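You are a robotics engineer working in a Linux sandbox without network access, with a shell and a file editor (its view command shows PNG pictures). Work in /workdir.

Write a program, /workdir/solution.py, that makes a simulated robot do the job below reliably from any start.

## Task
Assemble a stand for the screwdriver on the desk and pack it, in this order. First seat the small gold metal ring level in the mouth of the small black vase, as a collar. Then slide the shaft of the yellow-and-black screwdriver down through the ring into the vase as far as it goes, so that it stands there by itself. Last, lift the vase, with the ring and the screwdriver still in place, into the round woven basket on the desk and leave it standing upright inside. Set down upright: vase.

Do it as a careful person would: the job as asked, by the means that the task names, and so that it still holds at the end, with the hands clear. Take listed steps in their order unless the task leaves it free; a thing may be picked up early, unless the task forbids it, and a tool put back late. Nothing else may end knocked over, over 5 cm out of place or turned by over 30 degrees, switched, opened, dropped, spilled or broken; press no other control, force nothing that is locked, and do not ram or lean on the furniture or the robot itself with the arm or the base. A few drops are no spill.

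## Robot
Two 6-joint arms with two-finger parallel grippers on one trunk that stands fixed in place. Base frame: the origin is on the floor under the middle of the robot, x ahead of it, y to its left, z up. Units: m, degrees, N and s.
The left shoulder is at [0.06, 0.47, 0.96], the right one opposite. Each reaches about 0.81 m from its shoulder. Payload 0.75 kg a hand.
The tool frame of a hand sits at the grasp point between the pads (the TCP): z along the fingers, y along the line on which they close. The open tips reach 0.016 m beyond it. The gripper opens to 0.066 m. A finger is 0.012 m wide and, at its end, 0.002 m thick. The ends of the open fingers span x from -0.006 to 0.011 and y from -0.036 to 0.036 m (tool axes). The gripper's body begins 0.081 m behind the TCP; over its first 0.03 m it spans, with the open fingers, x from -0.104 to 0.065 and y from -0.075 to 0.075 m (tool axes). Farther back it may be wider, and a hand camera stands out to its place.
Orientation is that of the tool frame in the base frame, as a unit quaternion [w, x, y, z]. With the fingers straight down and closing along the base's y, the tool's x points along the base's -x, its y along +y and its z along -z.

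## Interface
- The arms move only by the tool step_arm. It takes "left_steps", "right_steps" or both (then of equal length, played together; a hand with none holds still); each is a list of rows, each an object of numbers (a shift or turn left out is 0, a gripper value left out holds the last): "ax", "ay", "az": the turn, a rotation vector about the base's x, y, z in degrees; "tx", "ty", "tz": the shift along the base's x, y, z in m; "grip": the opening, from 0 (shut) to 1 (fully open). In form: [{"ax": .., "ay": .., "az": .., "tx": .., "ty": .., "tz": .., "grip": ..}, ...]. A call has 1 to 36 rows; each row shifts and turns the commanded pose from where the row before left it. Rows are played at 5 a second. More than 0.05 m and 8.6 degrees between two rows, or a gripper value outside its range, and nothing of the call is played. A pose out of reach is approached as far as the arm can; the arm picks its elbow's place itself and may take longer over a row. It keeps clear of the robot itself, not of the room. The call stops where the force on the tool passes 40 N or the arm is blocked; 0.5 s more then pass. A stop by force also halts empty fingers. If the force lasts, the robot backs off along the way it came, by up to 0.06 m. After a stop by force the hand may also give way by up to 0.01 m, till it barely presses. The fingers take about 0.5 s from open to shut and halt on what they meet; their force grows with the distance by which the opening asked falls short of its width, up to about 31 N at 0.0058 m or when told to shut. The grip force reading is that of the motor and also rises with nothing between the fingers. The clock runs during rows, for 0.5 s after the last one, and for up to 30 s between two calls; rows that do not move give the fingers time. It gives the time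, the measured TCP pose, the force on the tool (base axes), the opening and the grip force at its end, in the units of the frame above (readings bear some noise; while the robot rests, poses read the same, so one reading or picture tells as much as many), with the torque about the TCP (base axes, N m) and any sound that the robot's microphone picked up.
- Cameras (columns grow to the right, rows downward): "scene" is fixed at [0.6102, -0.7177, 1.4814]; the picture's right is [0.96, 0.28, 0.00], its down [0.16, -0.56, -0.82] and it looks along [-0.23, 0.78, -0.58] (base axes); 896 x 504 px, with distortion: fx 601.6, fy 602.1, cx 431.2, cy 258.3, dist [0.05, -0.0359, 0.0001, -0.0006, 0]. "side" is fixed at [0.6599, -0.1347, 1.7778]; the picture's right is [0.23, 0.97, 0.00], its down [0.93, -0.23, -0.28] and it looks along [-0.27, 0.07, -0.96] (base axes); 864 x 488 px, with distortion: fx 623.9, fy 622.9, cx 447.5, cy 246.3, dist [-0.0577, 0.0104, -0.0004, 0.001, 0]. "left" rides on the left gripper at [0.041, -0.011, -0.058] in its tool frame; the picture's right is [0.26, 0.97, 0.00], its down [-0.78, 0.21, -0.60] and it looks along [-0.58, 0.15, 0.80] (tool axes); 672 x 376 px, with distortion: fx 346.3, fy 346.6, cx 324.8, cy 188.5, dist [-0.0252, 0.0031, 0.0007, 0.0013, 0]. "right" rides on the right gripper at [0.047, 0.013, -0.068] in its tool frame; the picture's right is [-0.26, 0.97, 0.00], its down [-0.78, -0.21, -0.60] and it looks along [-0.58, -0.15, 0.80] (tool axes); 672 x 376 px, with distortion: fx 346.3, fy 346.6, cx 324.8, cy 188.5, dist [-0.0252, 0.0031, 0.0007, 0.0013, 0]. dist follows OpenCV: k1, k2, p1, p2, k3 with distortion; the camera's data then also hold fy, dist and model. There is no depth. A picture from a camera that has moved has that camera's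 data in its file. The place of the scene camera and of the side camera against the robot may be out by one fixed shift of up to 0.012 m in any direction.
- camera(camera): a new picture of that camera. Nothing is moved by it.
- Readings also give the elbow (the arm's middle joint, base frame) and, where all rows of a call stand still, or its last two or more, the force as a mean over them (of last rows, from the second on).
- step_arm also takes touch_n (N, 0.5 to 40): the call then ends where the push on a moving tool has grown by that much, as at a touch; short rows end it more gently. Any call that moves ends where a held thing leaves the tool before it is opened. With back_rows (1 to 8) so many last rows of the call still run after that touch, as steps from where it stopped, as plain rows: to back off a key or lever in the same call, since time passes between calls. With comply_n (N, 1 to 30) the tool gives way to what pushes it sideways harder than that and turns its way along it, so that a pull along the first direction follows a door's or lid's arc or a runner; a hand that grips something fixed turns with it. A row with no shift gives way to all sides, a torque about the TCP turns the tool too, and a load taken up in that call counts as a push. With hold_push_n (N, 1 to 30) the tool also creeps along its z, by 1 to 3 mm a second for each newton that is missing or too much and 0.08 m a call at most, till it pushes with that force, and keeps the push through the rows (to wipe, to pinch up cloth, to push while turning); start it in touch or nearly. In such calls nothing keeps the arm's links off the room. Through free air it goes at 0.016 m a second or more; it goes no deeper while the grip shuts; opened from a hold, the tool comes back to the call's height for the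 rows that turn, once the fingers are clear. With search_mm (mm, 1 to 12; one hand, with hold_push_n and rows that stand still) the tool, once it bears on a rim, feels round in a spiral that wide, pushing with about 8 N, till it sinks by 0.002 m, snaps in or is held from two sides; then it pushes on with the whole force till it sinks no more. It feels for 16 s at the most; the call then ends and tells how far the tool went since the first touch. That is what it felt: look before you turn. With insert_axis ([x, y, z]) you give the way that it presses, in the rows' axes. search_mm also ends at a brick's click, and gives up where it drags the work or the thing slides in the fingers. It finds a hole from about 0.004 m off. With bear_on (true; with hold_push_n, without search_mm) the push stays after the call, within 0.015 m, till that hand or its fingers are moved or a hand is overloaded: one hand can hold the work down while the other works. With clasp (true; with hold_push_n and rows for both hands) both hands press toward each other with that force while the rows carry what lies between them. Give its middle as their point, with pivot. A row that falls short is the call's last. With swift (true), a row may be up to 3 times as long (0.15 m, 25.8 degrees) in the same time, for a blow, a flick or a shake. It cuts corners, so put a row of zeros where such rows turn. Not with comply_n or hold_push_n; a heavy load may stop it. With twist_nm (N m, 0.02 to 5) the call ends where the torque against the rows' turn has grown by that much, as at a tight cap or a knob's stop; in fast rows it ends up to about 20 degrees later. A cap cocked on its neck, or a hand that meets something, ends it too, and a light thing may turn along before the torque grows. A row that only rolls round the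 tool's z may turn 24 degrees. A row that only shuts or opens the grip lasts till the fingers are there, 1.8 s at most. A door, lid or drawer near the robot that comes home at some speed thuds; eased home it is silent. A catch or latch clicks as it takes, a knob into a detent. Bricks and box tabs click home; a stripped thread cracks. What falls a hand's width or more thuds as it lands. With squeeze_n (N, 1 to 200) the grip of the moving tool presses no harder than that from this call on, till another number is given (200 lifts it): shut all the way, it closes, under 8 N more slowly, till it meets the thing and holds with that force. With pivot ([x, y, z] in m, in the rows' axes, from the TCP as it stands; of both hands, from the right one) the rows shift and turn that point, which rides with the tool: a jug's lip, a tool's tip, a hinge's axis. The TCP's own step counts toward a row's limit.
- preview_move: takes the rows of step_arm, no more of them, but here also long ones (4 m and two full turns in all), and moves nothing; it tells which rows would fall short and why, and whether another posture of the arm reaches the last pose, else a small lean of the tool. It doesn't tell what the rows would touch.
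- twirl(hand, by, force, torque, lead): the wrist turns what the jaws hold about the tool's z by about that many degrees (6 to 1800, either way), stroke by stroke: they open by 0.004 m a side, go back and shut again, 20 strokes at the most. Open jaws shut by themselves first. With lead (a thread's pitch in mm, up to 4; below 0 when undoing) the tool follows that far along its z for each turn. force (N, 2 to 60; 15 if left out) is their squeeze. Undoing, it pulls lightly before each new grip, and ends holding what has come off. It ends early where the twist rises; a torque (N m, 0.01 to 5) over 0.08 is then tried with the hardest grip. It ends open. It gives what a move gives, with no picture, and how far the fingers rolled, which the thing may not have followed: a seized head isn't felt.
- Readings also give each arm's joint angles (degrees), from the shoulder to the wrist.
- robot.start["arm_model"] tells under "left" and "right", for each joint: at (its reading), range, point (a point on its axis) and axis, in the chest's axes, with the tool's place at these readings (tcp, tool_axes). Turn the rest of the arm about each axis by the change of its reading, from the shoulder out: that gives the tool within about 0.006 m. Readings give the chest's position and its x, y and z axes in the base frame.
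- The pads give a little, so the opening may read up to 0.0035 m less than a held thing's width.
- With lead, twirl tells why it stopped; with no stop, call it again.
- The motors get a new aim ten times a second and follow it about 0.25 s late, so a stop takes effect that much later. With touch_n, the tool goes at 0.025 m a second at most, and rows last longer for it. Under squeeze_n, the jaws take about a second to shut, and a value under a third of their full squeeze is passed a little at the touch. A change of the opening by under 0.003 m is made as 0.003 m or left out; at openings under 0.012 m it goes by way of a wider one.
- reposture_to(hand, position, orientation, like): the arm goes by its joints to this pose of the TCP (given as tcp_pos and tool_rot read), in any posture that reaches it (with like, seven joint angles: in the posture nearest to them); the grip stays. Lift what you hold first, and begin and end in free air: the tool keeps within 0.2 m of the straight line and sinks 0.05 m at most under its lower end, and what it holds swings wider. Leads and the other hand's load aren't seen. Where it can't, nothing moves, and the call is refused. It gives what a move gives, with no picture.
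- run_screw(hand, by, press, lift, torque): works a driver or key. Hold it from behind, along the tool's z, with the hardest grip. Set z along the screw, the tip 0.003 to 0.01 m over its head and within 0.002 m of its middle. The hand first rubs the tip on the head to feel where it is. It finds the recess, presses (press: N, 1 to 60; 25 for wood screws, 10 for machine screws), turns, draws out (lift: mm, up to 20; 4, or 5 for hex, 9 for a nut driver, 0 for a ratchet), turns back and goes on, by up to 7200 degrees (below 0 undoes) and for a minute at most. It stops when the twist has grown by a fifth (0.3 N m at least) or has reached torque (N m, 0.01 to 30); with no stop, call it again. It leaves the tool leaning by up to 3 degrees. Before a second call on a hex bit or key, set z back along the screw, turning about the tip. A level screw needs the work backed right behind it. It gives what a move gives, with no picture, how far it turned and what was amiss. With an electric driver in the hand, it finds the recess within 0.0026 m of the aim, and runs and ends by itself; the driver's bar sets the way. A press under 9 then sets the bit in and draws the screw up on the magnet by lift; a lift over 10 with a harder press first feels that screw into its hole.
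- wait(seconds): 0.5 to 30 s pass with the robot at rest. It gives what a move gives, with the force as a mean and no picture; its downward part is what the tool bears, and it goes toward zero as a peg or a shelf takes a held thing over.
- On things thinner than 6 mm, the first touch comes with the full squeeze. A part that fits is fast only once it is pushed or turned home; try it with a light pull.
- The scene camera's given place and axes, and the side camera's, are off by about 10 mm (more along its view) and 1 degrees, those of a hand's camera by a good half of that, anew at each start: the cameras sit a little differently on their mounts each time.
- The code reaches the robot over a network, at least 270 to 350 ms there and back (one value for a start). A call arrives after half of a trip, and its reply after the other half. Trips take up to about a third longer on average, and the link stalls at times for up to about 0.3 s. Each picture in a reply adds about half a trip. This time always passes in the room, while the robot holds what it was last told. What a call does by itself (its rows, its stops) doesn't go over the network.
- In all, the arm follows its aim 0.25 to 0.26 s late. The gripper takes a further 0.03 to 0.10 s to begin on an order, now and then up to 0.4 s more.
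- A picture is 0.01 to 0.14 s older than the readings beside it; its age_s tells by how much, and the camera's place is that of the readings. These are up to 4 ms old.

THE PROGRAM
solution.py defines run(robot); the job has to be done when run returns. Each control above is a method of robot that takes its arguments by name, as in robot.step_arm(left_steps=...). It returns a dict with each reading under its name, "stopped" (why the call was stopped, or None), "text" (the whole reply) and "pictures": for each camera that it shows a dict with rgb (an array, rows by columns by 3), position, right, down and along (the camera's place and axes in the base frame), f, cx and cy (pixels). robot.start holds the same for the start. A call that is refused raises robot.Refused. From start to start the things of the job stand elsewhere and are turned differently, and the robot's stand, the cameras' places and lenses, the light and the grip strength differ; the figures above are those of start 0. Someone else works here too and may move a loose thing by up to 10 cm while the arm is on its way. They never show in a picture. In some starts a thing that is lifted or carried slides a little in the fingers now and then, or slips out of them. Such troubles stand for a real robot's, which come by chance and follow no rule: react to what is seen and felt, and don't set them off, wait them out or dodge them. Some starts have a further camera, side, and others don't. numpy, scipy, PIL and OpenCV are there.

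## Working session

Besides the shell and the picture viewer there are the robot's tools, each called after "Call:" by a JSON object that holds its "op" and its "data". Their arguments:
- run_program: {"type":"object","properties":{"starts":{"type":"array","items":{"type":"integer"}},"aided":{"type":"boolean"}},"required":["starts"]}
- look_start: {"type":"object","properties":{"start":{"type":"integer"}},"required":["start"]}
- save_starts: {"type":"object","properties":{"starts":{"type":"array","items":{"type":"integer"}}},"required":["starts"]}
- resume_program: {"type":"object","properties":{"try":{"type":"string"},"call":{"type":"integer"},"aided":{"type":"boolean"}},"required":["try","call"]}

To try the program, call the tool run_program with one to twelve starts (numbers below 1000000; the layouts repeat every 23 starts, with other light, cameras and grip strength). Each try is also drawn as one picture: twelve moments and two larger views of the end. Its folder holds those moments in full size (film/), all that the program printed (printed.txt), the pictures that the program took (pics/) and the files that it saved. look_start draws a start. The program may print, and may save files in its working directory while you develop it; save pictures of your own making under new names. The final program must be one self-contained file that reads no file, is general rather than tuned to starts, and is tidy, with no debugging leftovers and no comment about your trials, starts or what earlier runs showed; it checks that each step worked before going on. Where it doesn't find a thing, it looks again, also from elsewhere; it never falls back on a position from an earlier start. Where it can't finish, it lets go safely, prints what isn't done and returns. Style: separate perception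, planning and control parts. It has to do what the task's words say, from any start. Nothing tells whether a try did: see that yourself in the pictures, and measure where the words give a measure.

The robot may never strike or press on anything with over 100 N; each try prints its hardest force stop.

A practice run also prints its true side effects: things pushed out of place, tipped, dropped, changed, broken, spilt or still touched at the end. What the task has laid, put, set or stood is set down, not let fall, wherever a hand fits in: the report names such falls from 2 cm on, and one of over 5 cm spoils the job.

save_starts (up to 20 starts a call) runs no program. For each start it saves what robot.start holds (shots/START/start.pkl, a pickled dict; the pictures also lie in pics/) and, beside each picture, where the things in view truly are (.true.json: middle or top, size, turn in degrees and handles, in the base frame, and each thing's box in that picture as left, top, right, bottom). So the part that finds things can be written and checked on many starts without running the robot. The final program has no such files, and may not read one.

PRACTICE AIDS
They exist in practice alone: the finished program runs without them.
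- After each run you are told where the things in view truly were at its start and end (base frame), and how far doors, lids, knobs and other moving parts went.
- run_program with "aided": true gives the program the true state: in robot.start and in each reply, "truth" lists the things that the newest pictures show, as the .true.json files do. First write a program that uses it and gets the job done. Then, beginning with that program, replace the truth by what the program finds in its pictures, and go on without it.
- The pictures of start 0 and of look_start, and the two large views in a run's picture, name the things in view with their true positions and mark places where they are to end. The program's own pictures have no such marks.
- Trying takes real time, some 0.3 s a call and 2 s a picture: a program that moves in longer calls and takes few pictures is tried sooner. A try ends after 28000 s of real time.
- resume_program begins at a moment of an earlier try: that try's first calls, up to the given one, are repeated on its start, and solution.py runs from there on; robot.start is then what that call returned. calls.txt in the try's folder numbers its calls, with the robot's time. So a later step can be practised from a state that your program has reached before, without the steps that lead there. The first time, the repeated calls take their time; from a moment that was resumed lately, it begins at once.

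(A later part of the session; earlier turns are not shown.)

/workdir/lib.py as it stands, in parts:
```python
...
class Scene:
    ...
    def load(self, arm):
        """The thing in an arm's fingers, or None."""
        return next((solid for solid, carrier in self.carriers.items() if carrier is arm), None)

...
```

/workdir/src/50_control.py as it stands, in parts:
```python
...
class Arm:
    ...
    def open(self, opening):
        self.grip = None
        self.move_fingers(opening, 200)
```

Call:
{"op": "run_program", "data": {"starts": [120,121,122,123,124,125,126,127,128,129], "aided": false}}

```text
start 120: the program ran to its end; ended at 334 s after 212 calls; force stops 0; side effects: none; picture: runs/049_start120/film.png
truly, at the start (base frame, m): throwing ring middle [0.35, 0.06, 0.805], turned 0.0 degrees; clay vase middle [0.32, 0.18, 0.855], turned 0.0 degrees; cross screwdriver middle [0.48, -0.02, 0.815], turned 0.0 degrees; coiled basket middle [0.455, -0.145, 0.835], turned -2.0 degrees; voice fader middle [0.352, -0.27, 0.85], slid to 0.0 (shut 0.0, open 0.064); display turntable switch middle [0.436, 0.16, 0.846], turned to -0.0 degrees (shut 0.0, open 36.0); clay hen middle [0.33, 0.34, 0.848], turned -90.0 degrees; keys fader middle [0.352, -0.326, 0.85], slid to 0.0 (shut 0.0, open 0.064); voice bass knob middle [0.46, -0.27, 0.85], turned to 130.0 degrees (shut 0.0, open 260.0); voice treble knob middle [0.512, -0.27, 0.85], turned to 130.0 degrees (shut 0.0, open 260.0); keys bass knob middle [0.46, -0.326, 0.85], turned to 130.0 degrees (shut 0.0, open 260.0); tape fader middle [0.352, -0.382, 0.85], slid to 0.0 (shut 0.0, open 0.064); display turntable plate middle [0.56, 0.23, 0.841], turned to 0.0 degrees (shut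 0.0, open 360.0); display turntable middle [0.54, 0.23, 0.817], turned -90.0 degrees; keys treble knob middle [0.512, -0.326, 0.85], turned to 130.0 degrees (shut 0.0, open 260.0); voice gain knob middle [0.564, -0.27, 0.85], turned to 0.0 degrees (shut 0.0, open 260.0)
truly, at the end (base frame, m): throwing ring middle [0.456, -0.143, 0.913], turned -24.0 degrees; clay vase middle [0.456, -0.143, 0.86], turned -24.0 degrees; cross screwdriver middle [0.453, -0.145, 0.914], turned -100.0 degrees; coiled basket middle [0.455, -0.145, 0.835], turned -2.0 degrees; voice fader middle [0.352, -0.27, 0.85], slid to 0.0 (shut 0.0, open 0.064); keys fader middle [0.352, -0.326, 0.85], slid to 0.0 (shut 0.0, open 0.064); tape fader middle [0.352, -0.382, 0.85], slid to 0.0 (shut 0.0, open 0.064); clay hen middle [0.33, 0.34, 0.848], turned -90.0 degrees; main fader middle [0.352, -0.438, 0.85], slid to 0.0 (shut 0.0, open 0.064); voice bass knob middle [0.46, -0.27, 0.85], turned to 130.0 degrees (shut 0.0, open 260.0); keys bass knob middle [0.46, -0.326, 0.85], turned to 130.0 degrees (shut 0.0, open 260.0); display turntable switch middle [0.436, 0.16, 0.846], turned to -0.0 degrees (shut 0.0, open 36.0); tape bass knob middle [0.46, -0.382, 0.85], turned to 130.0 degrees (shut 0.0, open 260.0); record button middle [0.36, -0.495, 0.844], slid to -0.0 (shut 0.0, open 0.003); voice treble knob middle [0.512, -0.27, 0.85], turned to 130.0 degrees (shut 0.0, open 260.0); sound mixer middle [0.46, -0.38, 0.946], turned -90.0 degrees
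truly, parts that move: voice fader slides from 0 (shut) to 64 (open) mm: 0 at the start, 0 to 0 on the way, 0 at the end; display turntable switch turns from 0 (shut) to 36 (open) degrees: -0 at the start, -0 to -0 on the way, -0 at the end; keys fader slides from 0 (shut) to 64 (open) mm: 0 at the start, 0 to 0 on the way, 0 at the end; voice bass knob turns from 0 (shut) to 260 (open) degrees: 130 at the start, 130 to 130 on the way, 130 at the end; voice treble knob turns from 0 (shut) to 260 (open) degrees: 130 at the start, 130 to 130 on the way, 130 at the end; keys bass knob turns from 0 (shut) to 260 (open) degrees: 130 at the start, 130 to 130 on the way, 130 at the end; tape fader slides from 0 (shut) to 64 (open) mm: 0 at the start, 0 to 0 on the way, 0 at the end; display turntable plate turns from 0 (shut) to 360 (open) degrees: 0 at the start, 0 to 0 on the way, 0 at the end
Done: the vase stands in the basket, with the ring and the screwdriver in place.

start 121: the program ran to its end; ended at 355 s after 225 calls; force stops 0; side effects: none; picture: runs/049_start121/film.png
truly, at the start (base frame, m): throwing ring middle [0.4, 0.01, 0.805], turned 0.0 degrees; clay vase middle [0.37, 0.13, 0.855], turned 0.0 degrees; cross screwdriver middle [0.53, -0.07, 0.815], turned 0.0 degrees; coiled basket middle [0.443, -0.19, 0.835], turned -8.0 degrees; clay hen middle [0.38, 0.29, 0.848], turned -90.0 degrees; display turntable switch middle [0.486, 0.11, 0.846], turned to -0.0 degrees (shut 0.0, open 36.0); voice fader middle [0.402, -0.32, 0.85], slid to 0.0 (shut 0.0, open 0.064); keys fader middle [0.402, -0.376, 0.85], slid to 0.0 (shut 0.0, open 0.064); display turntable plate middle [0.61, 0.18, 0.841], turned to 0.0 degrees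 (shut 0.0, open 360.0); display turntable middle [0.59, 0.18, 0.817], turned -90.0 degrees; voice bass knob middle [0.51, -0.32, 0.85], turned to 130.0 degrees (shut 0.0, open 260.0); tape fader middle [0.402, -0.432, 0.85], slid to 0.0 (shut 0.0, open 0.064); keys bass knob middle [0.51, -0.376, 0.85], turned to 130.0 degrees (shut 0.0, open 260.0); voice treble knob middle [0.562, -0.32, 0.85], turned to 130.0 degrees (shut 0.0, open 260.0)
truly, at the end (base frame, m): throwing ring middle [0.445, -0.192, 0.913], turned -26.0 degrees; clay vase middle [0.445, -0.192, 0.86], turned -26.0 degrees; cross screwdriver middle [0.441, -0.192, 0.914], turned -117.0 degrees; coiled basket middle [0.443, -0.19, 0.835], turned -8.0 degrees; voice fader middle [0.402, -0.32, 0.85], slid to 0.0 (shut 0.0, open 0.064); keys fader middle [0.402, -0.376, 0.85], slid to 0.0 (shut 0.0, open 0.064); clay hen middle [0.38, 0.29, 0.848], turned -90.0 degrees; tape fader middle [0.402, -0.432, 0.85], slid to 0.0 (shut 0.0, open 0.064); main fader middle [0.402, -0.488, 0.85], slid to 0.0 (shut 0.0, open 0.064); voice bass knob middle [0.51, -0.32, 0.85], turned to 130.0 degrees (shut 0.0, open 260.0); keys bass knob middle [0.51, -0.376, 0.85], turned to 130.0 degrees (shut 0.0, open 260.0); display turntable switch middle [0.486, 0.11, 0.846], turned to -0.0 degrees (shut 0.0, open 36.0); tape bass knob middle [0.51, -0.432, 0.85], turned to 130.0 degrees (shut 0.0, open 260.0); record button middle [0.41, -0.545, 0.844], slid to -0.0 (shut 0.0, open 0.003)
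truly, parts that move: display turntable switch turns from 0 (shut) to 36 (open) degrees: -0 at the start, -0 to -0 on the way, -0 at the end; voice fader slides from 0 (shut) to 64 (open) mm: 0 at the start, 0 to 0 on the way, 0 at the end; keys fader slides from 0 (shut) to 64 (open) mm: 0 at the start, 0 to 0 on the way, 0 at the end; display turntable plate turns from 0 (shut) to 360 (open) degrees: 0 at the start, 0 to 0 on the way, 0 at the end; voice bass knob turns from 0 (shut) to 260 (open) degrees: 130 at the start, 130 to 130 on the way, 130 at the end; tape fader slides from 0 (shut) to 64 (open) mm: 0 at the start, 0 to 0 on the way, 0 at the end; keys bass knob turns from 0 (shut) to 260 (open) degrees: 130 at the start, 130 to 130 on the way, 130 at the end; voice treble knob turns from 0 (shut) to 260 (open) degrees: 130 at the start, 130 to 130 on the way, 130 at the end
Setback: the ring is not level yet.
Done: the vase stands in the basket, with the ring and the screwdriver in place.

start 122: the program ran to its end; ended at 337 s after 213 calls; force stops 0; side effects: none; picture: runs/049_start122/film.png
truly, at the start (base frame, m): throwing ring middle [0.4, 0.06, 0.805], turned 0.0 degrees; clay vase middle [0.37, 0.18, 0.855], turned 0.0 degrees; cross screwdriver middle [0.53, -0.02, 0.815], turned 0.0 degrees; coiled basket middle [0.449, -0.147, 0.835], turned -90.0 degrees; display turntable switch middle [0.486, 0.16, 0.846], turned to -0.0 degrees (shut 0.0, open 36.0); clay hen middle [0.38, 0.34, 0.848], turned -90.0 degrees; voice fader middle [0.402, -0.27, 0.85], slid to 0.0 (shut 0.0, open 0.064); keys fader middle [0.402, -0.326, 0.85], slid to 0.0 (shut 0.0, open 0.064); display turntable plate middle [0.61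, 0.23, 0.841], turned to 0.0 degrees (shut 0.0, open 360.0); voice bass knob middle [0.51, -0.27, 0.85], turned to 130.0 degrees (shut 0.0, open 260.0); display turntable middle [0.59, 0.23, 0.817], turned -90.0 degrees; tape fader middle [0.402, -0.382, 0.85], slid to 0.0 (shut 0.0, open 0.064); keys bass knob middle [0.51, -0.326, 0.85], turned to 130.0 degrees (shut 0.0, open 260.0); voice treble knob middle [0.562, -0.27, 0.85], turned to 130.0 degrees (shut 0.0, open 260.0)
truly, at the end (base frame, m): throwing ring middle [0.446, -0.151, 0.914], turned 9.0 degrees; clay vase middle [0.446, -0.151, 0.86], turned -25.0 degrees; cross screwdriver middle [0.444, -0.15, 0.914], turned 30.0 degrees; coiled basket middle [0.449, -0.147, 0.835], turned -90.0 degrees; voice fader middle [0.402, -0.27, 0.85], slid to 0.0 (shut 0.0, open 0.064); keys fader middle [0.402, -0.326, 0.85], slid to 0.0 (shut 0.0, open 0.064); tape fader middle [0.402, -0.382, 0.85], slid to 0.0 (shut 0.0, open 0.064); clay hen middle [0.38, 0.34, 0.848], turned -90.0 degrees; main fader middle [0.402, -0.438, 0.85], slid to 0.0 (shut 0.0, open 0.064); voice bass knob middle [0.51, -0.27, 0.85], turned to 130.0 degrees (shut 0.0, open 260.0); keys bass knob middle [0.51, -0.326, 0.85], turned to 130.0 degrees (shut 0.0, open 260.0); record button middle [0.41, -0.495, 0.844], slid to -0.0 (shut 0.0, open 0.003); tape bass knob middle [0.51, -0.382, 0.85], turned to 130.0 degrees (shut 0.0, open 260.0); display turntable switch middle [0.486, 0.16, 0.846], turned to -0.0 degrees (shut 0.0, open 36.0); sound mixer middle [0.51, -0.38, 0.946], turned -90.0 degrees; main bass knob middle [0.51, -0.438, 0.85], turned to 130.0 degrees (shut 0.0, open 260.0)
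truly, parts that move: display turntable switch turns from 0 (shut) to 36 (open) degrees: -0 at the start, -0 to -0 on the way, -0 at the end; voice fader slides from 0 (shut) to 64 (open) mm: 0 at the start, 0 to 0 on the way, 0 at the end; keys fader slides from 0 (shut) to 64 (open) mm: 0 at the start, 0 to 0 on the way, 0 at the end; display turntable plate turns from 0 (shut) to 360 (open) degrees: 0 at the start, 0 to 0 on the way, 0 at the end; voice bass knob turns from 0 (shut) to 260 (open) degrees: 130 at the start, 130 to 130 on the way, 130 at the end; tape fader slides from 0 (shut) to 64 (open) mm: 0 at the start, 0 to 0 on the way, 0 at the end; keys bass knob turns from 0 (shut) to 260 (open) degrees: 130 at the start, 130 to 130 on the way, 130 at the end; voice treble knob turns from 0 (shut) to 260 (open) degrees: 130 at the start, 130 to 130 on the way, 130 at the end
Done: the vase stands in the basket, with the ring and the screwdriver in place.

start 123: the program ran to its end; ended at 335 s after 217 calls; force stops 0; side effects: none; picture: runs/049_start123/film.png
truly, at the start (base frame, m): throwing ring middle [0.4, 0.01, 0.805], turned 0.0 degrees; clay vase middle [0.37, 0.13, 0.855], turned 0.0 degrees; cross screwdriver middle [0.53, -0.07, 0.815], turned 0.0 degrees; coiled basket middle [0.478, -0.183, 0.835], turned 7.0 degrees; clay hen middle [0.38, 0.29, 0.848], turned -90.0 degrees; display turntable switch middle [0.486, 0.11, 0.846], turned to -0.0 degrees (shut 0.0, open 36.0); voice fader middle [0.402, -0.32, 0.85], slid to 0.0 (shut 0.0, open 0.064); display turntable plate middle [0.61, 0.18, 0.841], turned to 0.0 degrees (shut 0.0, open 360.0); display turntable middle [0.59, 0.18, 0.817], turned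 -90.0 degrees; keys fader middle [0.402, -0.376, 0.85], slid to 0.0 (shut 0.0, open 0.064); voice bass knob middle [0.51, -0.32, 0.85], turned to 130.0 degrees (shut 0.0, open 260.0); tape fader middle [0.402, -0.432, 0.85], slid to 0.0 (shut 0.0, open 0.064); keys bass knob middle [0.51, -0.376, 0.85], turned to 130.0 degrees (shut 0.0, open 260.0); voice treble knob middle [0.562, -0.32, 0.85], turned to 130.0 degrees (shut 0.0, open 260.0)
truly, at the end (base frame, m): throwing ring middle [0.477, -0.183, 0.913], turned -24.0 degrees; clay vase middle [0.477, -0.183, 0.86], turned -24.0 degrees; cross screwdriver middle [0.476, -0.185, 0.914], turned 63.0 degrees; coiled basket middle [0.478, -0.183, 0.835], turned 7.0 degrees; voice fader middle [0.402, -0.32, 0.85], slid to 0.0 (shut 0.0, open 0.064); clay hen middle [0.38, 0.29, 0.848], turned -90.0 degrees; keys fader middle [0.402, -0.376, 0.85], slid to 0.0 (shut 0.0, open 0.064); tape fader middle [0.402, -0.432, 0.85], slid to 0.0 (shut 0.0, open 0.064); main fader middle [0.402, -0.488, 0.85], slid to 0.0 (shut 0.0, open 0.064); voice bass knob middle [0.51, -0.32, 0.85], turned to 130.0 degrees (shut 0.0, open 260.0); display turntable switch middle [0.486, 0.11, 0.846], turned to -0.0 degrees (shut 0.0, open 36.0); keys bass knob middle [0.51, -0.376, 0.85], turned to 130.0 degrees (shut 0.0, open 260.0)
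truly, parts that move: display turntable switch turns from 0 (shut) to 36 (open) degrees: -0 at the start, -0 to -0 on the way, -0 at the end; voice fader slides from 0 (shut) to 64 (open) mm: 0 at the start, 0 to 0 on the way, 0 at the end; display turntable plate turns from 0 (shut) to 360 (open) degrees: 0 at the start, 0 to 0 on the way, 0 at the end; keys fader slides from 0 (shut) to 64 (open) mm: 0 at the start, 0 to 0 on the way, 0 at the end; voice bass knob turns from 0 (shut) to 260 (open) degrees: 130 at the start, 130 to 130 on the way, 130 at the end; tape fader slides from 0 (shut) to 64 (open) mm: 0 at the start, 0 to 0 on the way, 0 at the end; keys bass knob turns from 0 (shut) to 260 (open) degrees: 130 at the start, 130 to 130 on the way, 130 at the end; voice treble knob turns from 0 (shut) to 260 (open) degrees: 130 at the start, 130 to 130 on the way, 130 at the end
Setback: the right hand stops short of its goal.
Done: the vase stands in the basket, with the ring and the screwdriver in place.

start 124: the program ran to its end; ended at 330 s after 210 calls; force stops 0; side effects: none; picture: runs/049_start124/film.png
truly, at the start (base frame, m): throwing ring middle [0.4, 0.01, 0.805], turned 0.0 degrees; clay vase middle [0.37, 0.13, 0.855], turned 0.0 degrees; cross screwdriver middle [0.53, -0.07, 0.815], turned 0.0 degrees; coiled basket middle [0.518, -0.192, 0.835], turned 175.0 degrees; clay hen middle [0.38, 0.29, 0.848], turned -90.0 degrees; display turntable switch middle [0.486, 0.11, 0.846], turned to -0.0 degrees (shut 0.0, open 36.0); voice fader middle [0.402, -0.32, 0.85], slid to 0.0 (shut 0.0, open 0.064); keys fader middle [0.402, -0.376, 0.85], slid to 0.0 (shut 0.0, open 0.064); voice bass knob middle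 [0.51, -0.32, 0.85], turned to 130.0 degrees (shut 0.0, open 260.0); display turntable middle [0.59, 0.18, 0.817], turned -90.0 degrees; display turntable plate middle [0.61, 0.18, 0.841], turned to 0.0 degrees (shut 0.0, open 360.0); tape fader middle [0.402, -0.432, 0.85], slid to 0.0 (shut 0.0, open 0.064); voice treble knob middle [0.562, -0.32, 0.85], turned to 130.0 degrees (shut 0.0, open 260.0)
truly, at the end (base frame, m): throwing ring middle [0.517, -0.195, 0.913], turned -32.0 degrees; clay vase middle [0.517, -0.195, 0.86], turned -32.0 degrees; cross screwdriver middle [0.516, -0.198, 0.914], turned -77.0 degrees; coiled basket middle [0.518, -0.192, 0.835], turned 175.0 degrees; voice fader middle [0.402, -0.32, 0.85], slid to 0.0 (shut 0.0, open 0.064); clay hen middle [0.38, 0.29, 0.848], turned -90.0 degrees; keys fader middle [0.402, -0.376, 0.85], slid to 0.0 (shut 0.0, open 0.064); tape fader middle [0.402, -0.432, 0.85], slid to 0.0 (shut 0.0, open 0.064); main fader middle [0.402, -0.488, 0.85], slid to 0.0 (shut 0.0, open 0.064); voice bass knob middle [0.51, -0.32, 0.85], turned to 130.0 degrees (shut 0.0, open 260.0); keys bass knob middle [0.51, -0.376, 0.85], turned to 130.0 degrees (shut 0.0, open 260.0); display turntable switch middle [0.486, 0.11, 0.846], turned to -0.0 degrees (shut 0.0, open 36.0)
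truly, parts that move: display turntable switch turns from 0 (shut) to 36 (open) degrees: -0 at the start, -0 to -0 on the way, -0 at the end; voice fader slides from 0 (shut) to 64 (open) mm: 0 at the start, 0 to 0 on the way, 0 at the end; keys fader slides from 0 (shut) to 64 (open) mm: 0 at the start, 0 to 0 on the way, 0 at the end; voice bass knob turns from 0 (shut) to 260 (open) degrees: 130 at the start, 130 to 130 on the way, 130 at the end; display turntable plate turns from 0 (shut) to 360 (open) degrees: 0 at the start, 0 to 0 on the way, 0 at the end; tape fader slides from 0 (shut) to 64 (open) mm: 0 at the start, 0 to 0 on the way, 0 at the end; voice treble knob turns from 0 (shut) to 260 (open) degrees: 130 at the start, 130 to 130 on the way, 130 at the end; keys bass knob turns from 0 (shut) to 260 (open) degrees: 130 at the start, 130 to 130 on the way, 130 at the end
Done: the vase stands in the basket, with the ring and the screwdriver in place.

start 125: the program ran to its end; ended at 387 s after 243 calls; force stops 0; side effects: none; picture: runs/049_start125/film.png
truly, at the start (base frame, m): throwing ring middle [0.4, 0.01, 0.805], turned 0.0 degrees; clay vase middle [0.37, 0.13, 0.855], turned 0.0 degrees; cross screwdriver middle [0.53, -0.07, 0.815], turned 0.0 degrees; coiled basket middle [0.461, -0.187, 0.835], turned 92.0 degrees; clay hen middle [0.38, 0.29, 0.848], turned -90.0 degrees; display turntable switch middle [0.486, 0.11, 0.846], turned to -0.0 degrees (shut 0.0, open 36.0); voice fader middle [0.402, -0.32, 0.85], slid to 0.0 (shut 0.0, open 0.064); keys fader middle [0.402, -0.376, 0.85], slid to 0.0 (shut 0.0, open 0.064); display turntable plate middle [0.61, 0.18, 0.841], turned to 0.0 degrees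 (shut 0.0, open 360.0); display turntable middle [0.59, 0.18, 0.817], turned -90.0 degrees; voice bass knob middle [0.51, -0.32, 0.85], turned to 130.0 degrees (shut 0.0, open 260.0); tape fader middle [0.402, -0.432, 0.85], slid to 0.0 (shut 0.0, open 0.064); voice treble knob middle [0.562, -0.32, 0.85], turned to 130.0 degrees (shut 0.0, open 260.0); keys bass knob middle [0.51, -0.376, 0.85], turned to 130.0 degrees (shut 0.0, open 260.0)
truly, at the end (base frame, m): throwing ring middle [0.464, -0.188, 0.913], turned -34.0 degrees; clay vase middle [0.464, -0.188, 0.86], turned -33.0 degrees; cross screwdriver middle [0.46, -0.188, 0.914], turned -6.0 degrees; coiled basket middle [0.461, -0.187, 0.835], turned 92.0 degrees; voice fader middle [0.402, -0.32, 0.85], slid to 0.0 (shut 0.0, open 0.064); keys fader middle [0.402, -0.376, 0.85], slid to 0.0 (shut 0.0, open 0.064); clay hen middle [0.38, 0.29, 0.848], turned -90.0 degrees; tape fader middle [0.402, -0.432, 0.85], slid to 0.0 (shut 0.0, open 0.064); main fader middle [0.402, -0.488, 0.85], slid to 0.0 (shut 0.0, open 0.064); voice bass knob middle [0.51, -0.32, 0.85], turned to 130.0 degrees (shut 0.0, open 260.0); keys bass knob middle [0.51, -0.376, 0.85], turned to 130.0 degrees (shut 0.0, open 260.0); tape bass knob middle [0.51, -0.432, 0.85], turned to 130.0 degrees (shut 0.0, open 260.0); display turntable switch middle [0.486, 0.11, 0.846], turned to -0.0 degrees (shut 0.0, open 36.0); record button middle [0.41, -0.545, 0.844], slid to -0.0 (shut 0.0, open 0.003); voice treble knob middle [0.562, -0.32, 0.85], turned to 130.0 degrees (shut 0.0, open 260.0)
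truly, parts that move: display turntable switch turns from 0 (shut) to 36 (open) degrees: -0 at the start, -0 to -0 on the way, -0 at the end; voice fader slides from 0 (shut) to 64 (open) mm: 0 at the start, 0 to 0 on the way, 0 at the end; keys fader slides from 0 (shut) to 64 (open) mm: 0 at the start, 0 to 0 on the way, 0 at the end; display turntable plate turns from 0 (shut) to 360 (open) degrees: 0 at the start, 0 to 0 on the way, 0 at the end; voice bass knob turns from 0 (shut) to 260 (open) degrees: 130 at the start, 130 to 130 on the way, 130 at the end; tape fader slides from 0 (shut) to 64 (open) mm: 0 at the start, 0 to 0 on the way, 0 at the end; voice treble knob turns from 0 (shut) to 260 (open) degrees: 130 at the start, 130 to 130 on the way, 130 at the end; keys bass knob turns from 0 (shut) to 260 (open) degrees: 130 at the start, 130 to 130 on the way, 130 at the end
Setback: the load has slipped out of the right hand.
Done: the vase stands in the basket, with the ring and the screwdriver in place.

start 126: the program ran to its end; ended at 412 s after 285 calls; force stops 0; side effects: none; picture: runs/049_start126/film.png
truly, at the start (base frame, m): throwing ring middle [0.4, 0.01, 0.805], turned 0.0 degrees; clay vase middle [0.37, 0.13, 0.855], turned 0.0 degrees; cross screwdriver middle [0.53, -0.07, 0.815], turned 0.0 degrees; coiled basket middle [0.41, -0.189, 0.835], turned -94.0 degrees; display turntable switch middle [0.486, 0.11, 0.846], turned to -0.0 degrees (shut 0.0, open 36.0); clay hen middle [0.38, 0.29, 0.848], turned -90.0 degrees; voice fader middle [0.402, -0.32, 0.85], slid to 0.0 (shut 0.0, open 0.064); keys fader middle [0.402, -0.376, 0.85], slid to 0.0 (shut 0.0, open 0.064); voice bass knob middle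 [0.51, -0.32, 0.85], turned to 130.0 degrees (shut 0.0, open 260.0); tape fader middle [0.402, -0.432, 0.85], slid to 0.0 (shut 0.0, open 0.064); keys bass knob middle [0.51, -0.376, 0.85], turned to 130.0 degrees (shut 0.0, open 260.0); display turntable middle [0.59, 0.18, 0.817], turned -90.0 degrees; voice treble knob middle [0.562, -0.32, 0.85], turned to 130.0 degrees (shut 0.0, open 260.0); display turntable plate middle [0.61, 0.18, 0.841], turned to 0.0 degrees (shut 0.0, open 360.0)
truly, at the end (base frame, m): throwing ring middle [0.408, -0.19, 0.913], turned -34.0 degrees; clay vase middle [0.408, -0.19, 0.86], turned -34.0 degrees; cross screwdriver middle [0.409, -0.186, 0.914], turned 36.0 degrees; coiled basket middle [0.41, -0.189, 0.835], turned -94.0 degrees; voice fader middle [0.402, -0.32, 0.85], slid to 0.0 (shut 0.0, open 0.064); keys fader middle [0.402, -0.376, 0.85], slid to 0.0 (shut 0.0, open 0.064); clay hen middle [0.38, 0.29, 0.848], turned -90.0 degrees; tape fader middle [0.402, -0.432, 0.85], slid to 0.0 (shut 0.0, open 0.064); main fader middle [0.402, -0.488, 0.85], slid to 0.0 (shut 0.0, open 0.064); voice bass knob middle [0.51, -0.32, 0.85], turned to 130.0 degrees (shut 0.0, open 260.0); keys bass knob middle [0.51, -0.376, 0.85], turned to 130.0 degrees (shut 0.0, open 260.0); tape bass knob middle [0.51, -0.432, 0.85], turned to 130.0 degrees (shut 0.0, open 260.0); display turntable switch middle [0.486, 0.11, 0.846], turned to -0.0 degrees (shut 0.0, open 36.0); record button middle [0.41, -0.545, 0.844], slid to -0.0 (shut 0.0, open 0.003); voice treble knob middle [0.562, -0.32, 0.85], turned to 130.0 degrees (shut 0.0, open 260.0); sound mixer middle [0.51, -0.43, 0.946], turned -90.0 degrees
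truly, parts that move: display turntable switch turns from 0 (shut) to 36 (open) degrees: -0 at the start, -0 to -0 on the way, -0 at the end; voice fader slides from 0 (shut) to 64 (open) mm: 0 at the start, 0 to 0 on the way, 0 at the end; keys fader slides from 0 (shut) to 64 (open) mm: 0 at the start, 0 to 0 on the way, 0 at the end; voice bass knob turns from 0 (shut) to 260 (open) degrees: 130 at the start, 130 to 130 on the way, 130 at the end; tape fader slides from 0 (shut) to 64 (open) mm: 0 at the start, 0 to 0 on the way, 0 at the end; keys bass knob turns from 0 (shut) to 260 (open) degrees: 130 at the start, 130 to 130 on the way, 130 at the end; voice treble knob turns from 0 (shut) to 260 (open) degrees: 130 at the start, 130 to 130 on the way, 130 at the end; display turntable plate turns from 0 (shut) to 360 (open) degrees: 0 at the start, 0 to 0 on the way, 0 at the end
Setback: the screwdriver is no longer where it was.
Setback: the load has slipped out of the right hand.
Setback: the load has slipped out of the right hand.
Setback: the right arm was held up.
Done: the vase stands in the basket, with the ring and the screwdriver in place.

start 127: the program ran to its end; ended at 338 s after 224 calls; force stops 0; side effects: none; picture: runs/049_start127/film.png
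truly, at the start (base frame, m): throwing ring middle [0.45, 0.01, 0.805], turned 0.0 degrees; clay vase middle [0.42, 0.13, 0.855], turned 0.0 degrees; cross screwdriver middle [0.58, -0.07, 0.815], turned 0.0 degrees; coiled basket middle [0.469, -0.179, 0.835], turned 179.0 degrees; clay hen middle [0.43, 0.29, 0.848], turned -90.0 degrees; display turntable switch middle [0.536, 0.11, 0.846], turned to -0.0 degrees (shut 0.0, open 36.0); voice fader middle [0.452, -0.32, 0.85], slid to 0.0 (shut 0.0, open 0.064); keys fader middle [0.452, -0.376, 0.85], slid to 0.0 (shut 0.0, open 0.064); voice bass knob middle [0.56, -0.32, 0.85], turned to 130.0 degrees (shut 0.0, open 260.0)
truly, at the end (base frame, m): throwing ring middle [0.47, -0.18, 0.913], turned -22.0 degrees; clay vase middle [0.47, -0.18, 0.86], turned -22.0 degrees; cross screwdriver middle [0.469, -0.181, 0.914], turned 57.0 degrees; coiled basket middle [0.469, -0.179, 0.835], turned 179.0 degrees; voice fader middle [0.452, -0.32, 0.85], slid to 0.0 (shut 0.0, open 0.064); clay hen middle [0.43, 0.29, 0.848], turned -90.0 degrees; keys fader middle [0.452, -0.376, 0.85], slid to 0.0 (shut 0.0, open 0.064); tape fader middle [0.452, -0.432, 0.85], slid to 0.0 (shut 0.0, open 0.064); main fader middle [0.452, -0.488, 0.85], slid to 0.0 (shut 0.0, open 0.064); voice bass knob middle [0.56, -0.32, 0.85], turned to 130.0 degrees (shut 0.0, open 260.0)
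truly, parts that move: display turntable switch turns from 0 (shut) to 36 (open) degrees: -0 at the start, -0 to -0 on the way, -0 at the end; voice fader slides from 0 (shut) to 64 (open) mm: 0 at the start, 0 to 0 on the way, 0 at the end; keys fader slides from 0 (shut) to 64 (open) mm: 0 at the start, 0 to 0 on the way, 0 at the end; voice bass knob turns from 0 (shut) to 260 (open) degrees: 130 at the start, 130 to 130 on the way, 130 at the end; tape fader slides from 0 (shut) to 64 (open) mm: 0 at the start, 0 to 0 on the way, 0 at the end; main fader slides from 0 (shut) to 64 (open) mm: 0 at the start, 0 to 0 on the way, 0 at the end; display turntable plate turns from 0 (shut) to 360 (open) degrees: 0 at the start, 0 to 0 on the way, 0 at the end; voice treble knob turns from 0 (shut) to 260 (open) degrees: 130 at the start, 130 to 130 on the way, 130 at the end
Done: the vase stands in the basket, with the ring and the screwdriver in place.

start 128: the program ran to its end; ended at 461 s after 321 calls; force stops 0; side effects: none; picture: runs/049_start128/film.png
truly, at the start (base frame, m): throwing ring middle [0.4, 0.01, 0.805], turned 0.0 degrees; clay vase middle [0.37, 0.13, 0.855], turned 0.0 degrees; cross screwdriver middle [0.53, -0.07, 0.815], turned 0.0 degrees; coiled basket middle [0.541, -0.181, 0.835], turned 179.0 degrees; display turntable switch middle [0.486, 0.11, 0.846], turned to -0.0 degrees (shut 0.0, open 36.0); clay hen middle [0.38, 0.29, 0.848], turned -90.0 degrees; voice fader middle [0.402, -0.32, 0.85], slid to 0.0 (shut 0.0, open 0.064); keys fader middle [0.402, -0.376, 0.85], slid to 0.0 (shut 0.0, open 0.064); voice bass knob middle [0.51, -0.32, 0.85], turned to 130.0 degrees (shut 0.0, open 260.0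); display turntable middle [0.59, 0.18, 0.817], turned -90.0 degrees; display turntable plate middle [0.61, 0.18, 0.841], turned to 0.0 degrees (shut 0.0, open 360.0)
truly, at the end (base frame, m): throwing ring middle [0.542, -0.183, 0.913], turned -32.0 degrees; clay vase middle [0.542, -0.183, 0.86], turned -32.0 degrees; cross screwdriver middle [0.542, -0.185, 0.914], turned 43.0 degrees; coiled basket middle [0.541, -0.181, 0.835], turned 179.0 degrees; voice fader middle [0.402, -0.32, 0.85], slid to 0.0 (shut 0.0, open 0.064); clay hen middle [0.38, 0.29, 0.848], turned -90.0 degrees; keys fader middle [0.402, -0.376, 0.85], slid to 0.0 (shut 0.0, open 0.064); tape fader middle [0.402, -0.432, 0.85], slid to 0.0 (shut 0.0, open 0.064); main fader middle [0.402, -0.488, 0.85], slid to 0.0 (shut 0.0, open 0.064); voice bass knob middle [0.51, -0.32, 0.85], turned to 130.0 degrees (shut 0.0, open 260.0); keys bass knob middle [0.51, -0.376, 0.85], turned to 130.0 degrees (shut 0.0, open 260.0); display turntable switch middle [0.486, 0.11, 0.846], turned to -0.0 degrees (shut 0.0, open 36.0)
truly, parts that move: display turntable switch turns from 0 (shut) to 36 (open) degrees: -0 at the start, -0 to -0 on the way, -0 at the end; voice fader slides from 0 (shut) to 64 (open) mm: 0 at the start, 0 to 0 on the way, 0 at the end; keys fader slides from 0 (shut) to 64 (open) mm: 0 at the start, 0 to 0 on the way, 0 at the end; voice bass knob turns from 0 (shut) to 260 (open) degrees: 130 at the start, 130 to 130 on the way, 130 at the end; display turntable plate turns from 0 (shut) to 360 (open) degrees: 0 at the start, 0 to 0 on the way, 0 at the end; tape fader slides from 0 (shut) to 64 (open) mm: 0 at the start, 0 to 0 on the way, 0 at the end; main fader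 slides from 0 (shut) to 64 (open) mm: 0 at the start, 0 to 0 on the way, 0 at the end; keys bass knob turns from 0 (shut) to 260 (open) degrees: 130 at the start, 130 to 130 on the way, 130 at the end
Setback: the right hand stops short of its goal.
Setback: the right arm was held up.
Setback: the right hand stops short of its goal.
Setback: the right arm was held up.
Setback: the right hand stops short of its goal.
Done: the vase stands in the basket, with the ring and the screwdriver in place.

start 129: the program ran to its end; ended at 404 s after 273 calls; force stops 0; side effects: none; picture: runs/049_start129/film.png
truly, at the start (base frame, m): throwing ring middle [0.4, 0.06, 0.805], turned 0.0 degrees; clay vase middle [0.37, 0.18, 0.855], turned 0.0 degrees; cross screwdriver middle [0.53, -0.02, 0.815], turned 0.0 degrees; coiled basket middle [0.469, -0.144, 0.835], turned -175.0 degrees; clay hen middle [0.38, 0.34, 0.848], turned -90.0 degrees; display turntable switch middle [0.486, 0.16, 0.846], turned to -0.0 degrees (shut 0.0, open 36.0); voice fader middle [0.402, -0.27, 0.85], slid to 0.0 (shut 0.0, open 0.064); keys fader middle [0.402, -0.326, 0.85], slid to 0.0 (shut 0.0, open 0.064); voice bass knob middle [0.51, -0.27, 0.85], turned to 130.0 degrees (shut 0.0, open 260.0); display turntable plate middle [0.61, 0.23, 0.841], turned to 0.0 degrees (shut 0.0, open 360.0); display turntable middle [0.59, 0.23, 0.817], turned -90.0 degrees; tape fader middle [0.402, -0.382, 0.85], slid to 0.0 (shut 0.0, open 0.064); keys bass knob middle [0.51, -0.326, 0.85], turned to 130.0 degrees (shut 0.0, open 260.0); voice treble knob middle [0.562, -0.27, 0.85], turned to 130.0 degrees (shut 0.0, open 260.0); keys treble knob middle [0.562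, -0.326, 0.85], turned to 130.0 degrees (shut 0.0, open 260.0)
truly, at the end (base frame, m): throwing ring middle [0.47, -0.144, 0.916], turned -5.0 degrees; clay vase middle [0.47, -0.144, 0.86], turned -25.0 degrees; cross screwdriver middle [0.465, -0.144, 0.917], turned 148.0 degrees; coiled basket middle [0.469, -0.144, 0.835], turned -175.0 degrees; voice fader middle [0.402, -0.27, 0.85], slid to 0.0 (shut 0.0, open 0.064); keys fader middle [0.402, -0.326, 0.85], slid to 0.0 (shut 0.0, open 0.064); tape fader middle [0.402, -0.382, 0.85], slid to 0.0 (shut 0.0, open 0.064); clay hen middle [0.38, 0.34, 0.848], turned -90.0 degrees; main fader middle [0.402, -0.438, 0.85], slid to 0.0 (shut 0.0, open 0.064); voice bass knob middle [0.51, -0.27, 0.85], turned to 130.0 degrees (shut 0.0, open 260.0); keys bass knob middle [0.51, -0.326, 0.85], turned to 130.0 degrees (shut 0.0, open 260.0); record button middle [0.41, -0.495, 0.844], slid to -0.0 (shut 0.0, open 0.003); display turntable switch middle [0.486, 0.16, 0.846], turned to -0.0 degrees (shut 0.0, open 36.0); tape bass knob middle [0.51, -0.382, 0.85], turned to 130.0 degrees (shut 0.0, open 260.0); sound mixer middle [0.51, -0.38, 0.946], turned -90.0 degrees; main bass knob middle [0.51, -0.438, 0.85], turned to 130.0 degrees (shut 0.0, open 260.0)
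truly, parts that move: display turntable switch turns from 0 (shut) to 36 (open) degrees: -0 at the start, -0 to -0 on the way, -0 at the end; voice fader slides from 0 (shut) to 64 (open) mm: 0 at the start, 0 to 0 on the way, 0 at the end; keys fader slides from 0 (shut) to 64 (open) mm: 0 at the start, 0 to 0 on the way, 0 at the end; voice bass knob turns from 0 (shut) to 260 (open) degrees: 130 at the start, 130 to 130 on the way, 130 at the end; display turntable plate turns from 0 (shut) to 360 (open) degrees: 0 at the start, 0 to 0 on the way, 0 at the end; tape fader slides from 0 (shut) to 64 (open) mm: 0 at the start, 0 to 0 on the way, 0 at the end; keys bass knob turns from 0 (shut) to 260 (open) degrees: 130 at the start, 130 to 130 on the way, 130 at the end; voice treble knob turns from 0 (shut) to 260 (open) degrees: 130 at the start, 130 to 130 on the way, 130 at the end
Setback: the load has slipped out of the left hand.
Setback: the load has slipped out of the left hand.
Done: the vase stands in the basket, with the ring and the screwdriver in place.
```

View /workdir/runs/049_start129/film.png

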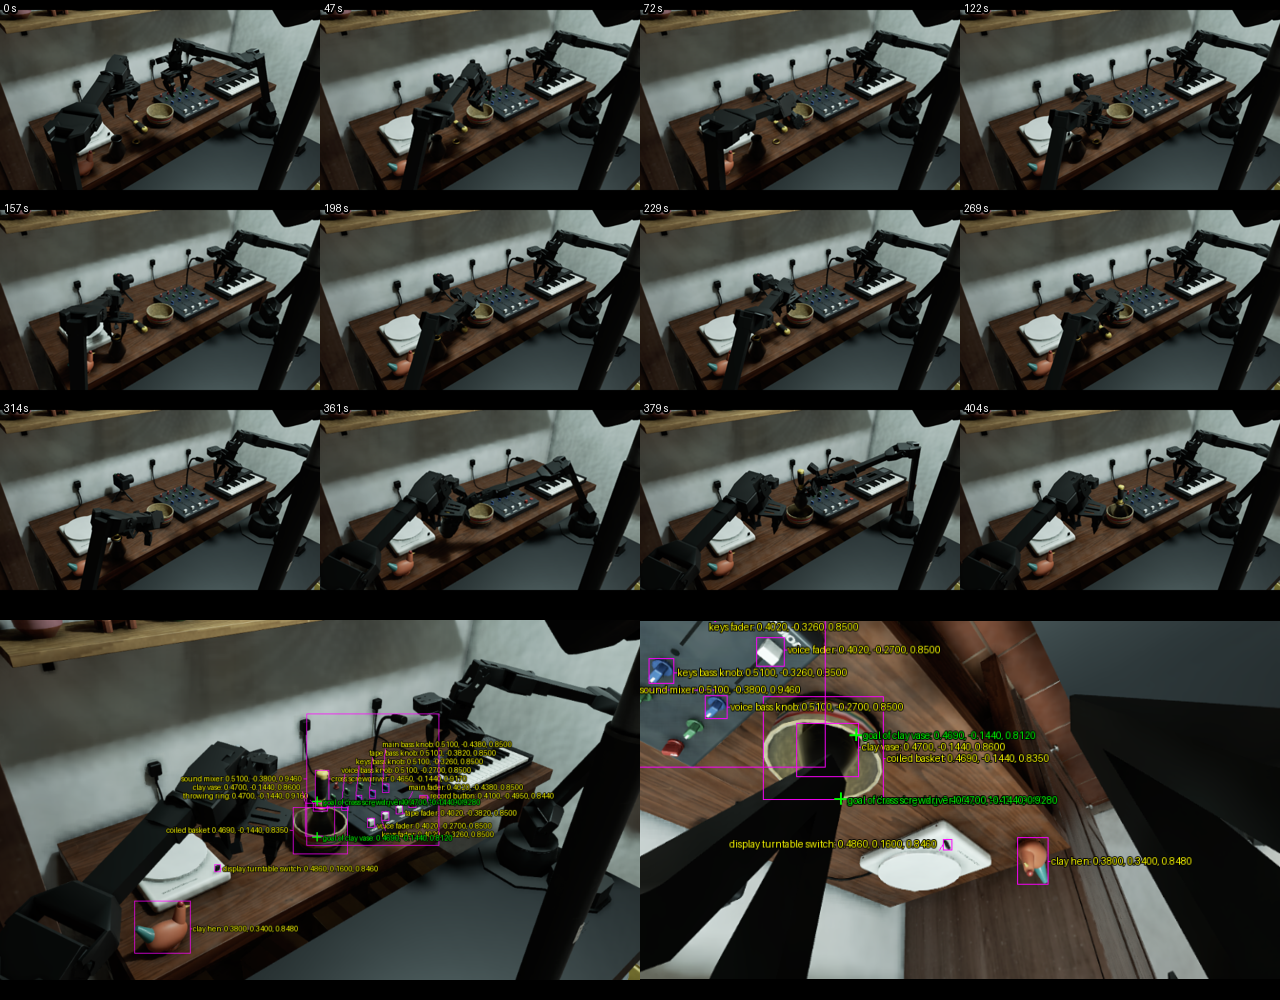

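```bash
cd /workdir && ls runs/049_start129 runs/049_start129/film; ls runs/049_start129/pics | tail -12; sed -n 1,5p runs/049_start129/calls.txt | cut -c1-300; cat runs/049_start129/printed.txt | cut -c1-200
```

```text
runs/049_start129:
calls.txt
film
film.png
pics
printed.txt
solution.py

runs/049_start129/film:
00_0s.png
01_47s.png
02_72s.png
03_122s.png
04_157s.png
05_198s.png
06_229s.png
07_269s.png
08_314s.png
09_361s.png
10_379s.png
11_404s.png
280_left.json
280_left.png
281_side.json
281_side.png
288_scene.json
288_scene.png
289_right.json
289_right.png
290_left.json
290_left.png
291_side.json
291_side.png
1 0.9 s reposture_to
2 2.0 s reposture_to
3 4.6 s step_arm
4 8.1 s step_arm
5 12.3 s step_arm
Setback: the load has slipped out of the left hand.
Setback: the load has slipped out of the left hand.
Done: the vase stands in the basket, with the ring and the screwdriver in place.
```

```bash
cd /workdir && cat > t50.py <<'E'
import sys,glob,json,re,os,cv2,numpy as np
ends={}
def proj(j,p):
    R=np.column_stack([j['right'],j['down'],j['along']]); l=(np.array(p)-j['position'])@R
    return j['f']*l[0]/l[2]+j['cx'], j['f']*l[1]/l[2]+j['cy'], l[2]
P={120:(.456,-.143),121:(.445,-.192),122:(.446,-.151),123:(.477,-.183),124:(.517,-.195),125:(.464,-.188),126:(.408,-.19),127:(.47,-.18),128:(.542,-.183),129:(.47,-.144)}
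tiles=[]
for s,xy in P.items():
    d=f'runs/049_start{s}/pics/'
    f=sorted(glob.glob(d+'*_scene.png'))[-1]
    j=json.load(open(f[:-4]+'.json')); im=cv2.imread(f)
    u,v,z=proj(j,[*xy,0.92])
    h=int(0.12*j['f']/z); w=int(0.075*j['f']/z)
    c=cv2.getRectSubPix(im,(2*w,2*h),(u,v))
    c=cv2.resize(c,(300,480),interpolation=cv2.INTER_CUBIC)
    c=np.clip(255*(c/255.)**0.6,0,255).astype(np.uint8)
    cv2.putText(c,str(s),(5,20),0,0.7,(0,255,0),2)
    tiles.append(c)
cv2.imwrite('v/m.png',np.vstack([np.hstack(tiles[:5]),np.hstack(tiles[5:])]))
E
python3 t50.py
```

```text
(no output)
```

View /workdir/v/m.png

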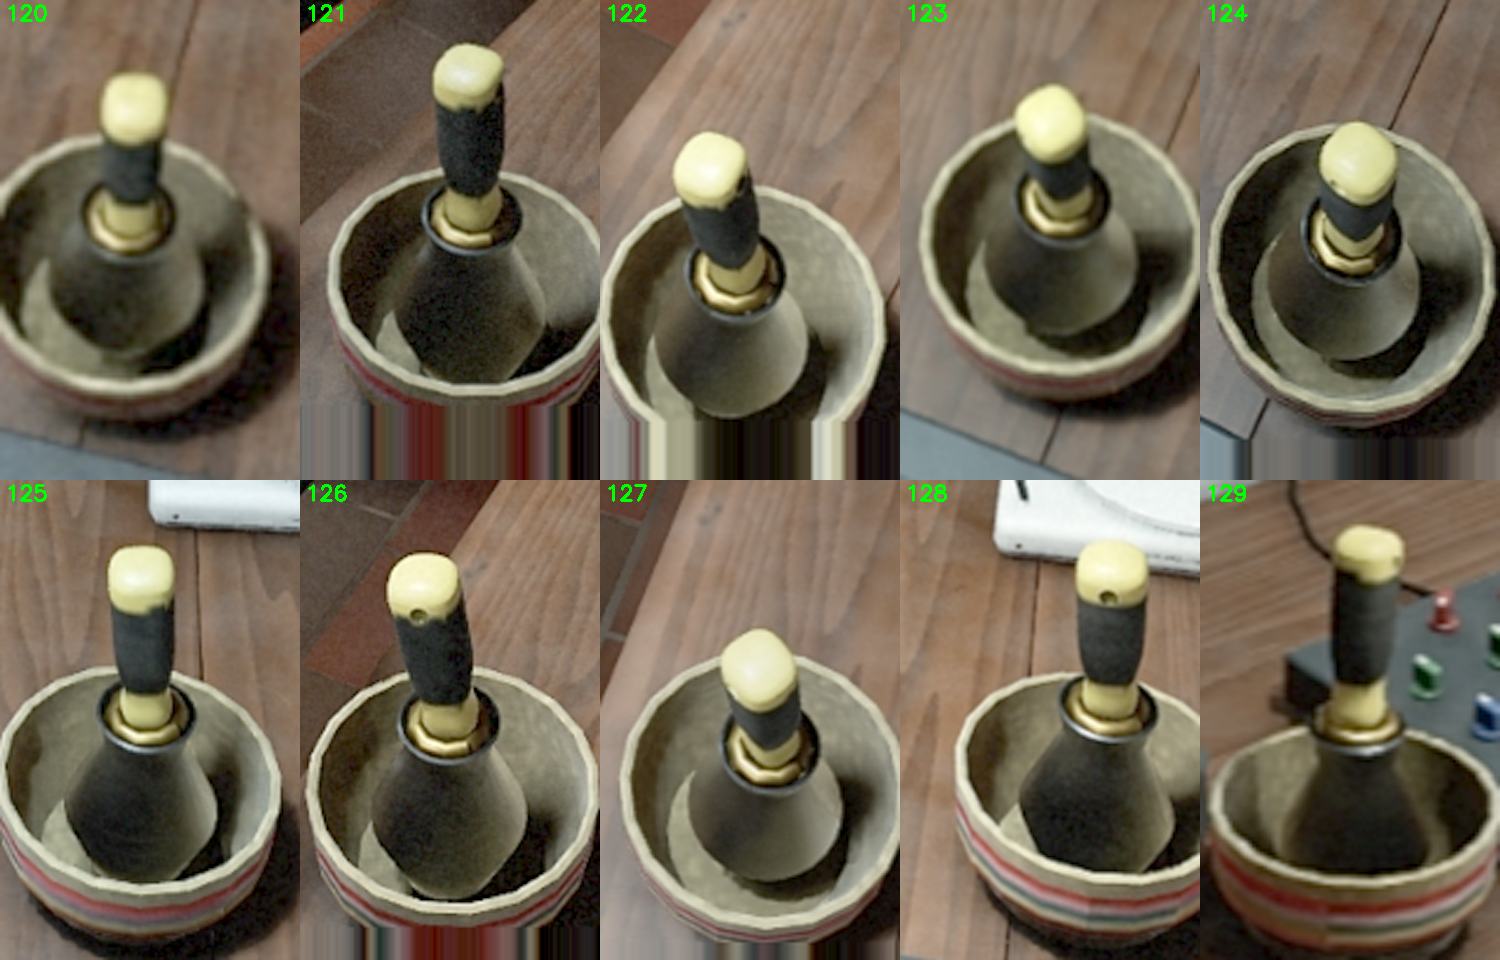

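```bash
cd /workdir && for s in 125 126 128 129; do echo == $s; grep -v "camera$" runs/049_start$s/calls.txt | grep -n "reposture" | tr '\n' ';'; echo; ls runs/049_start$s/film | tr '\n' ' '; echo; done; python3 - <<'E'
import json,glob
f=sorted(glob.glob('/workdir/runs/049_start128/pics/*.json'))[100]
print(json.load(open(f)).keys())
E
```

```text
== 125
1:1 0.9 s reposture_to;2:2 2.0 s reposture_to;57:130 222.6 s reposture_to;
00_0s.png 01_33s.png 02_74s.png 03_116s.png 04_149s.png 05_169s.png 06_209s.png 07_240s.png 08_291s.png 09_324s.png 10_367s.png 11_387s.png 
== 126
1:1 0.9 s reposture_to;2:2 2.0 s reposture_to;56:145 230.4 s reposture_to;82:223 333.2 s reposture_to;111:280 405.9 s reposture_to;
00_0s.png 01_47s.png 02_77s.png 03_132s.png 04_165s.png 05_206s.png 06_247s.png 07_286s.png 08_340s.png 09_352s.png 10_385s.png 11_412s.png 
== 128
1:1 0.9 s reposture_to;2:2 2.0 s reposture_to;85:206 309.1 s reposture_to;95:224 331.4 s reposture_to;
00_0s.png 01_47s.png 02_77s.png 03_130s.png 04_161s.png 05_197s.png 06_258s.png 07_313s.png 08_381s.png 09_401s.png 10_436s.png 11_461s.png 
== 129
1:1 0.9 s reposture_to;2:2 2.0 s reposture_to;56:129 210.5 s reposture_to;66:155 245.6 s reposture_to;
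00_0s.png 01_47s.png 02_72s.png 03_122s.png 04_157s.png 05_198s.png 06_229s.png 07_269s.png 08_314s.png 09_361s.png 10_379s.png 11_404s.png 
dict_keys(['position', 'right', 'down', 'along', 'f', 'cx', 'cy', 'fy', 'dist', 'model', 'age_s'])
```

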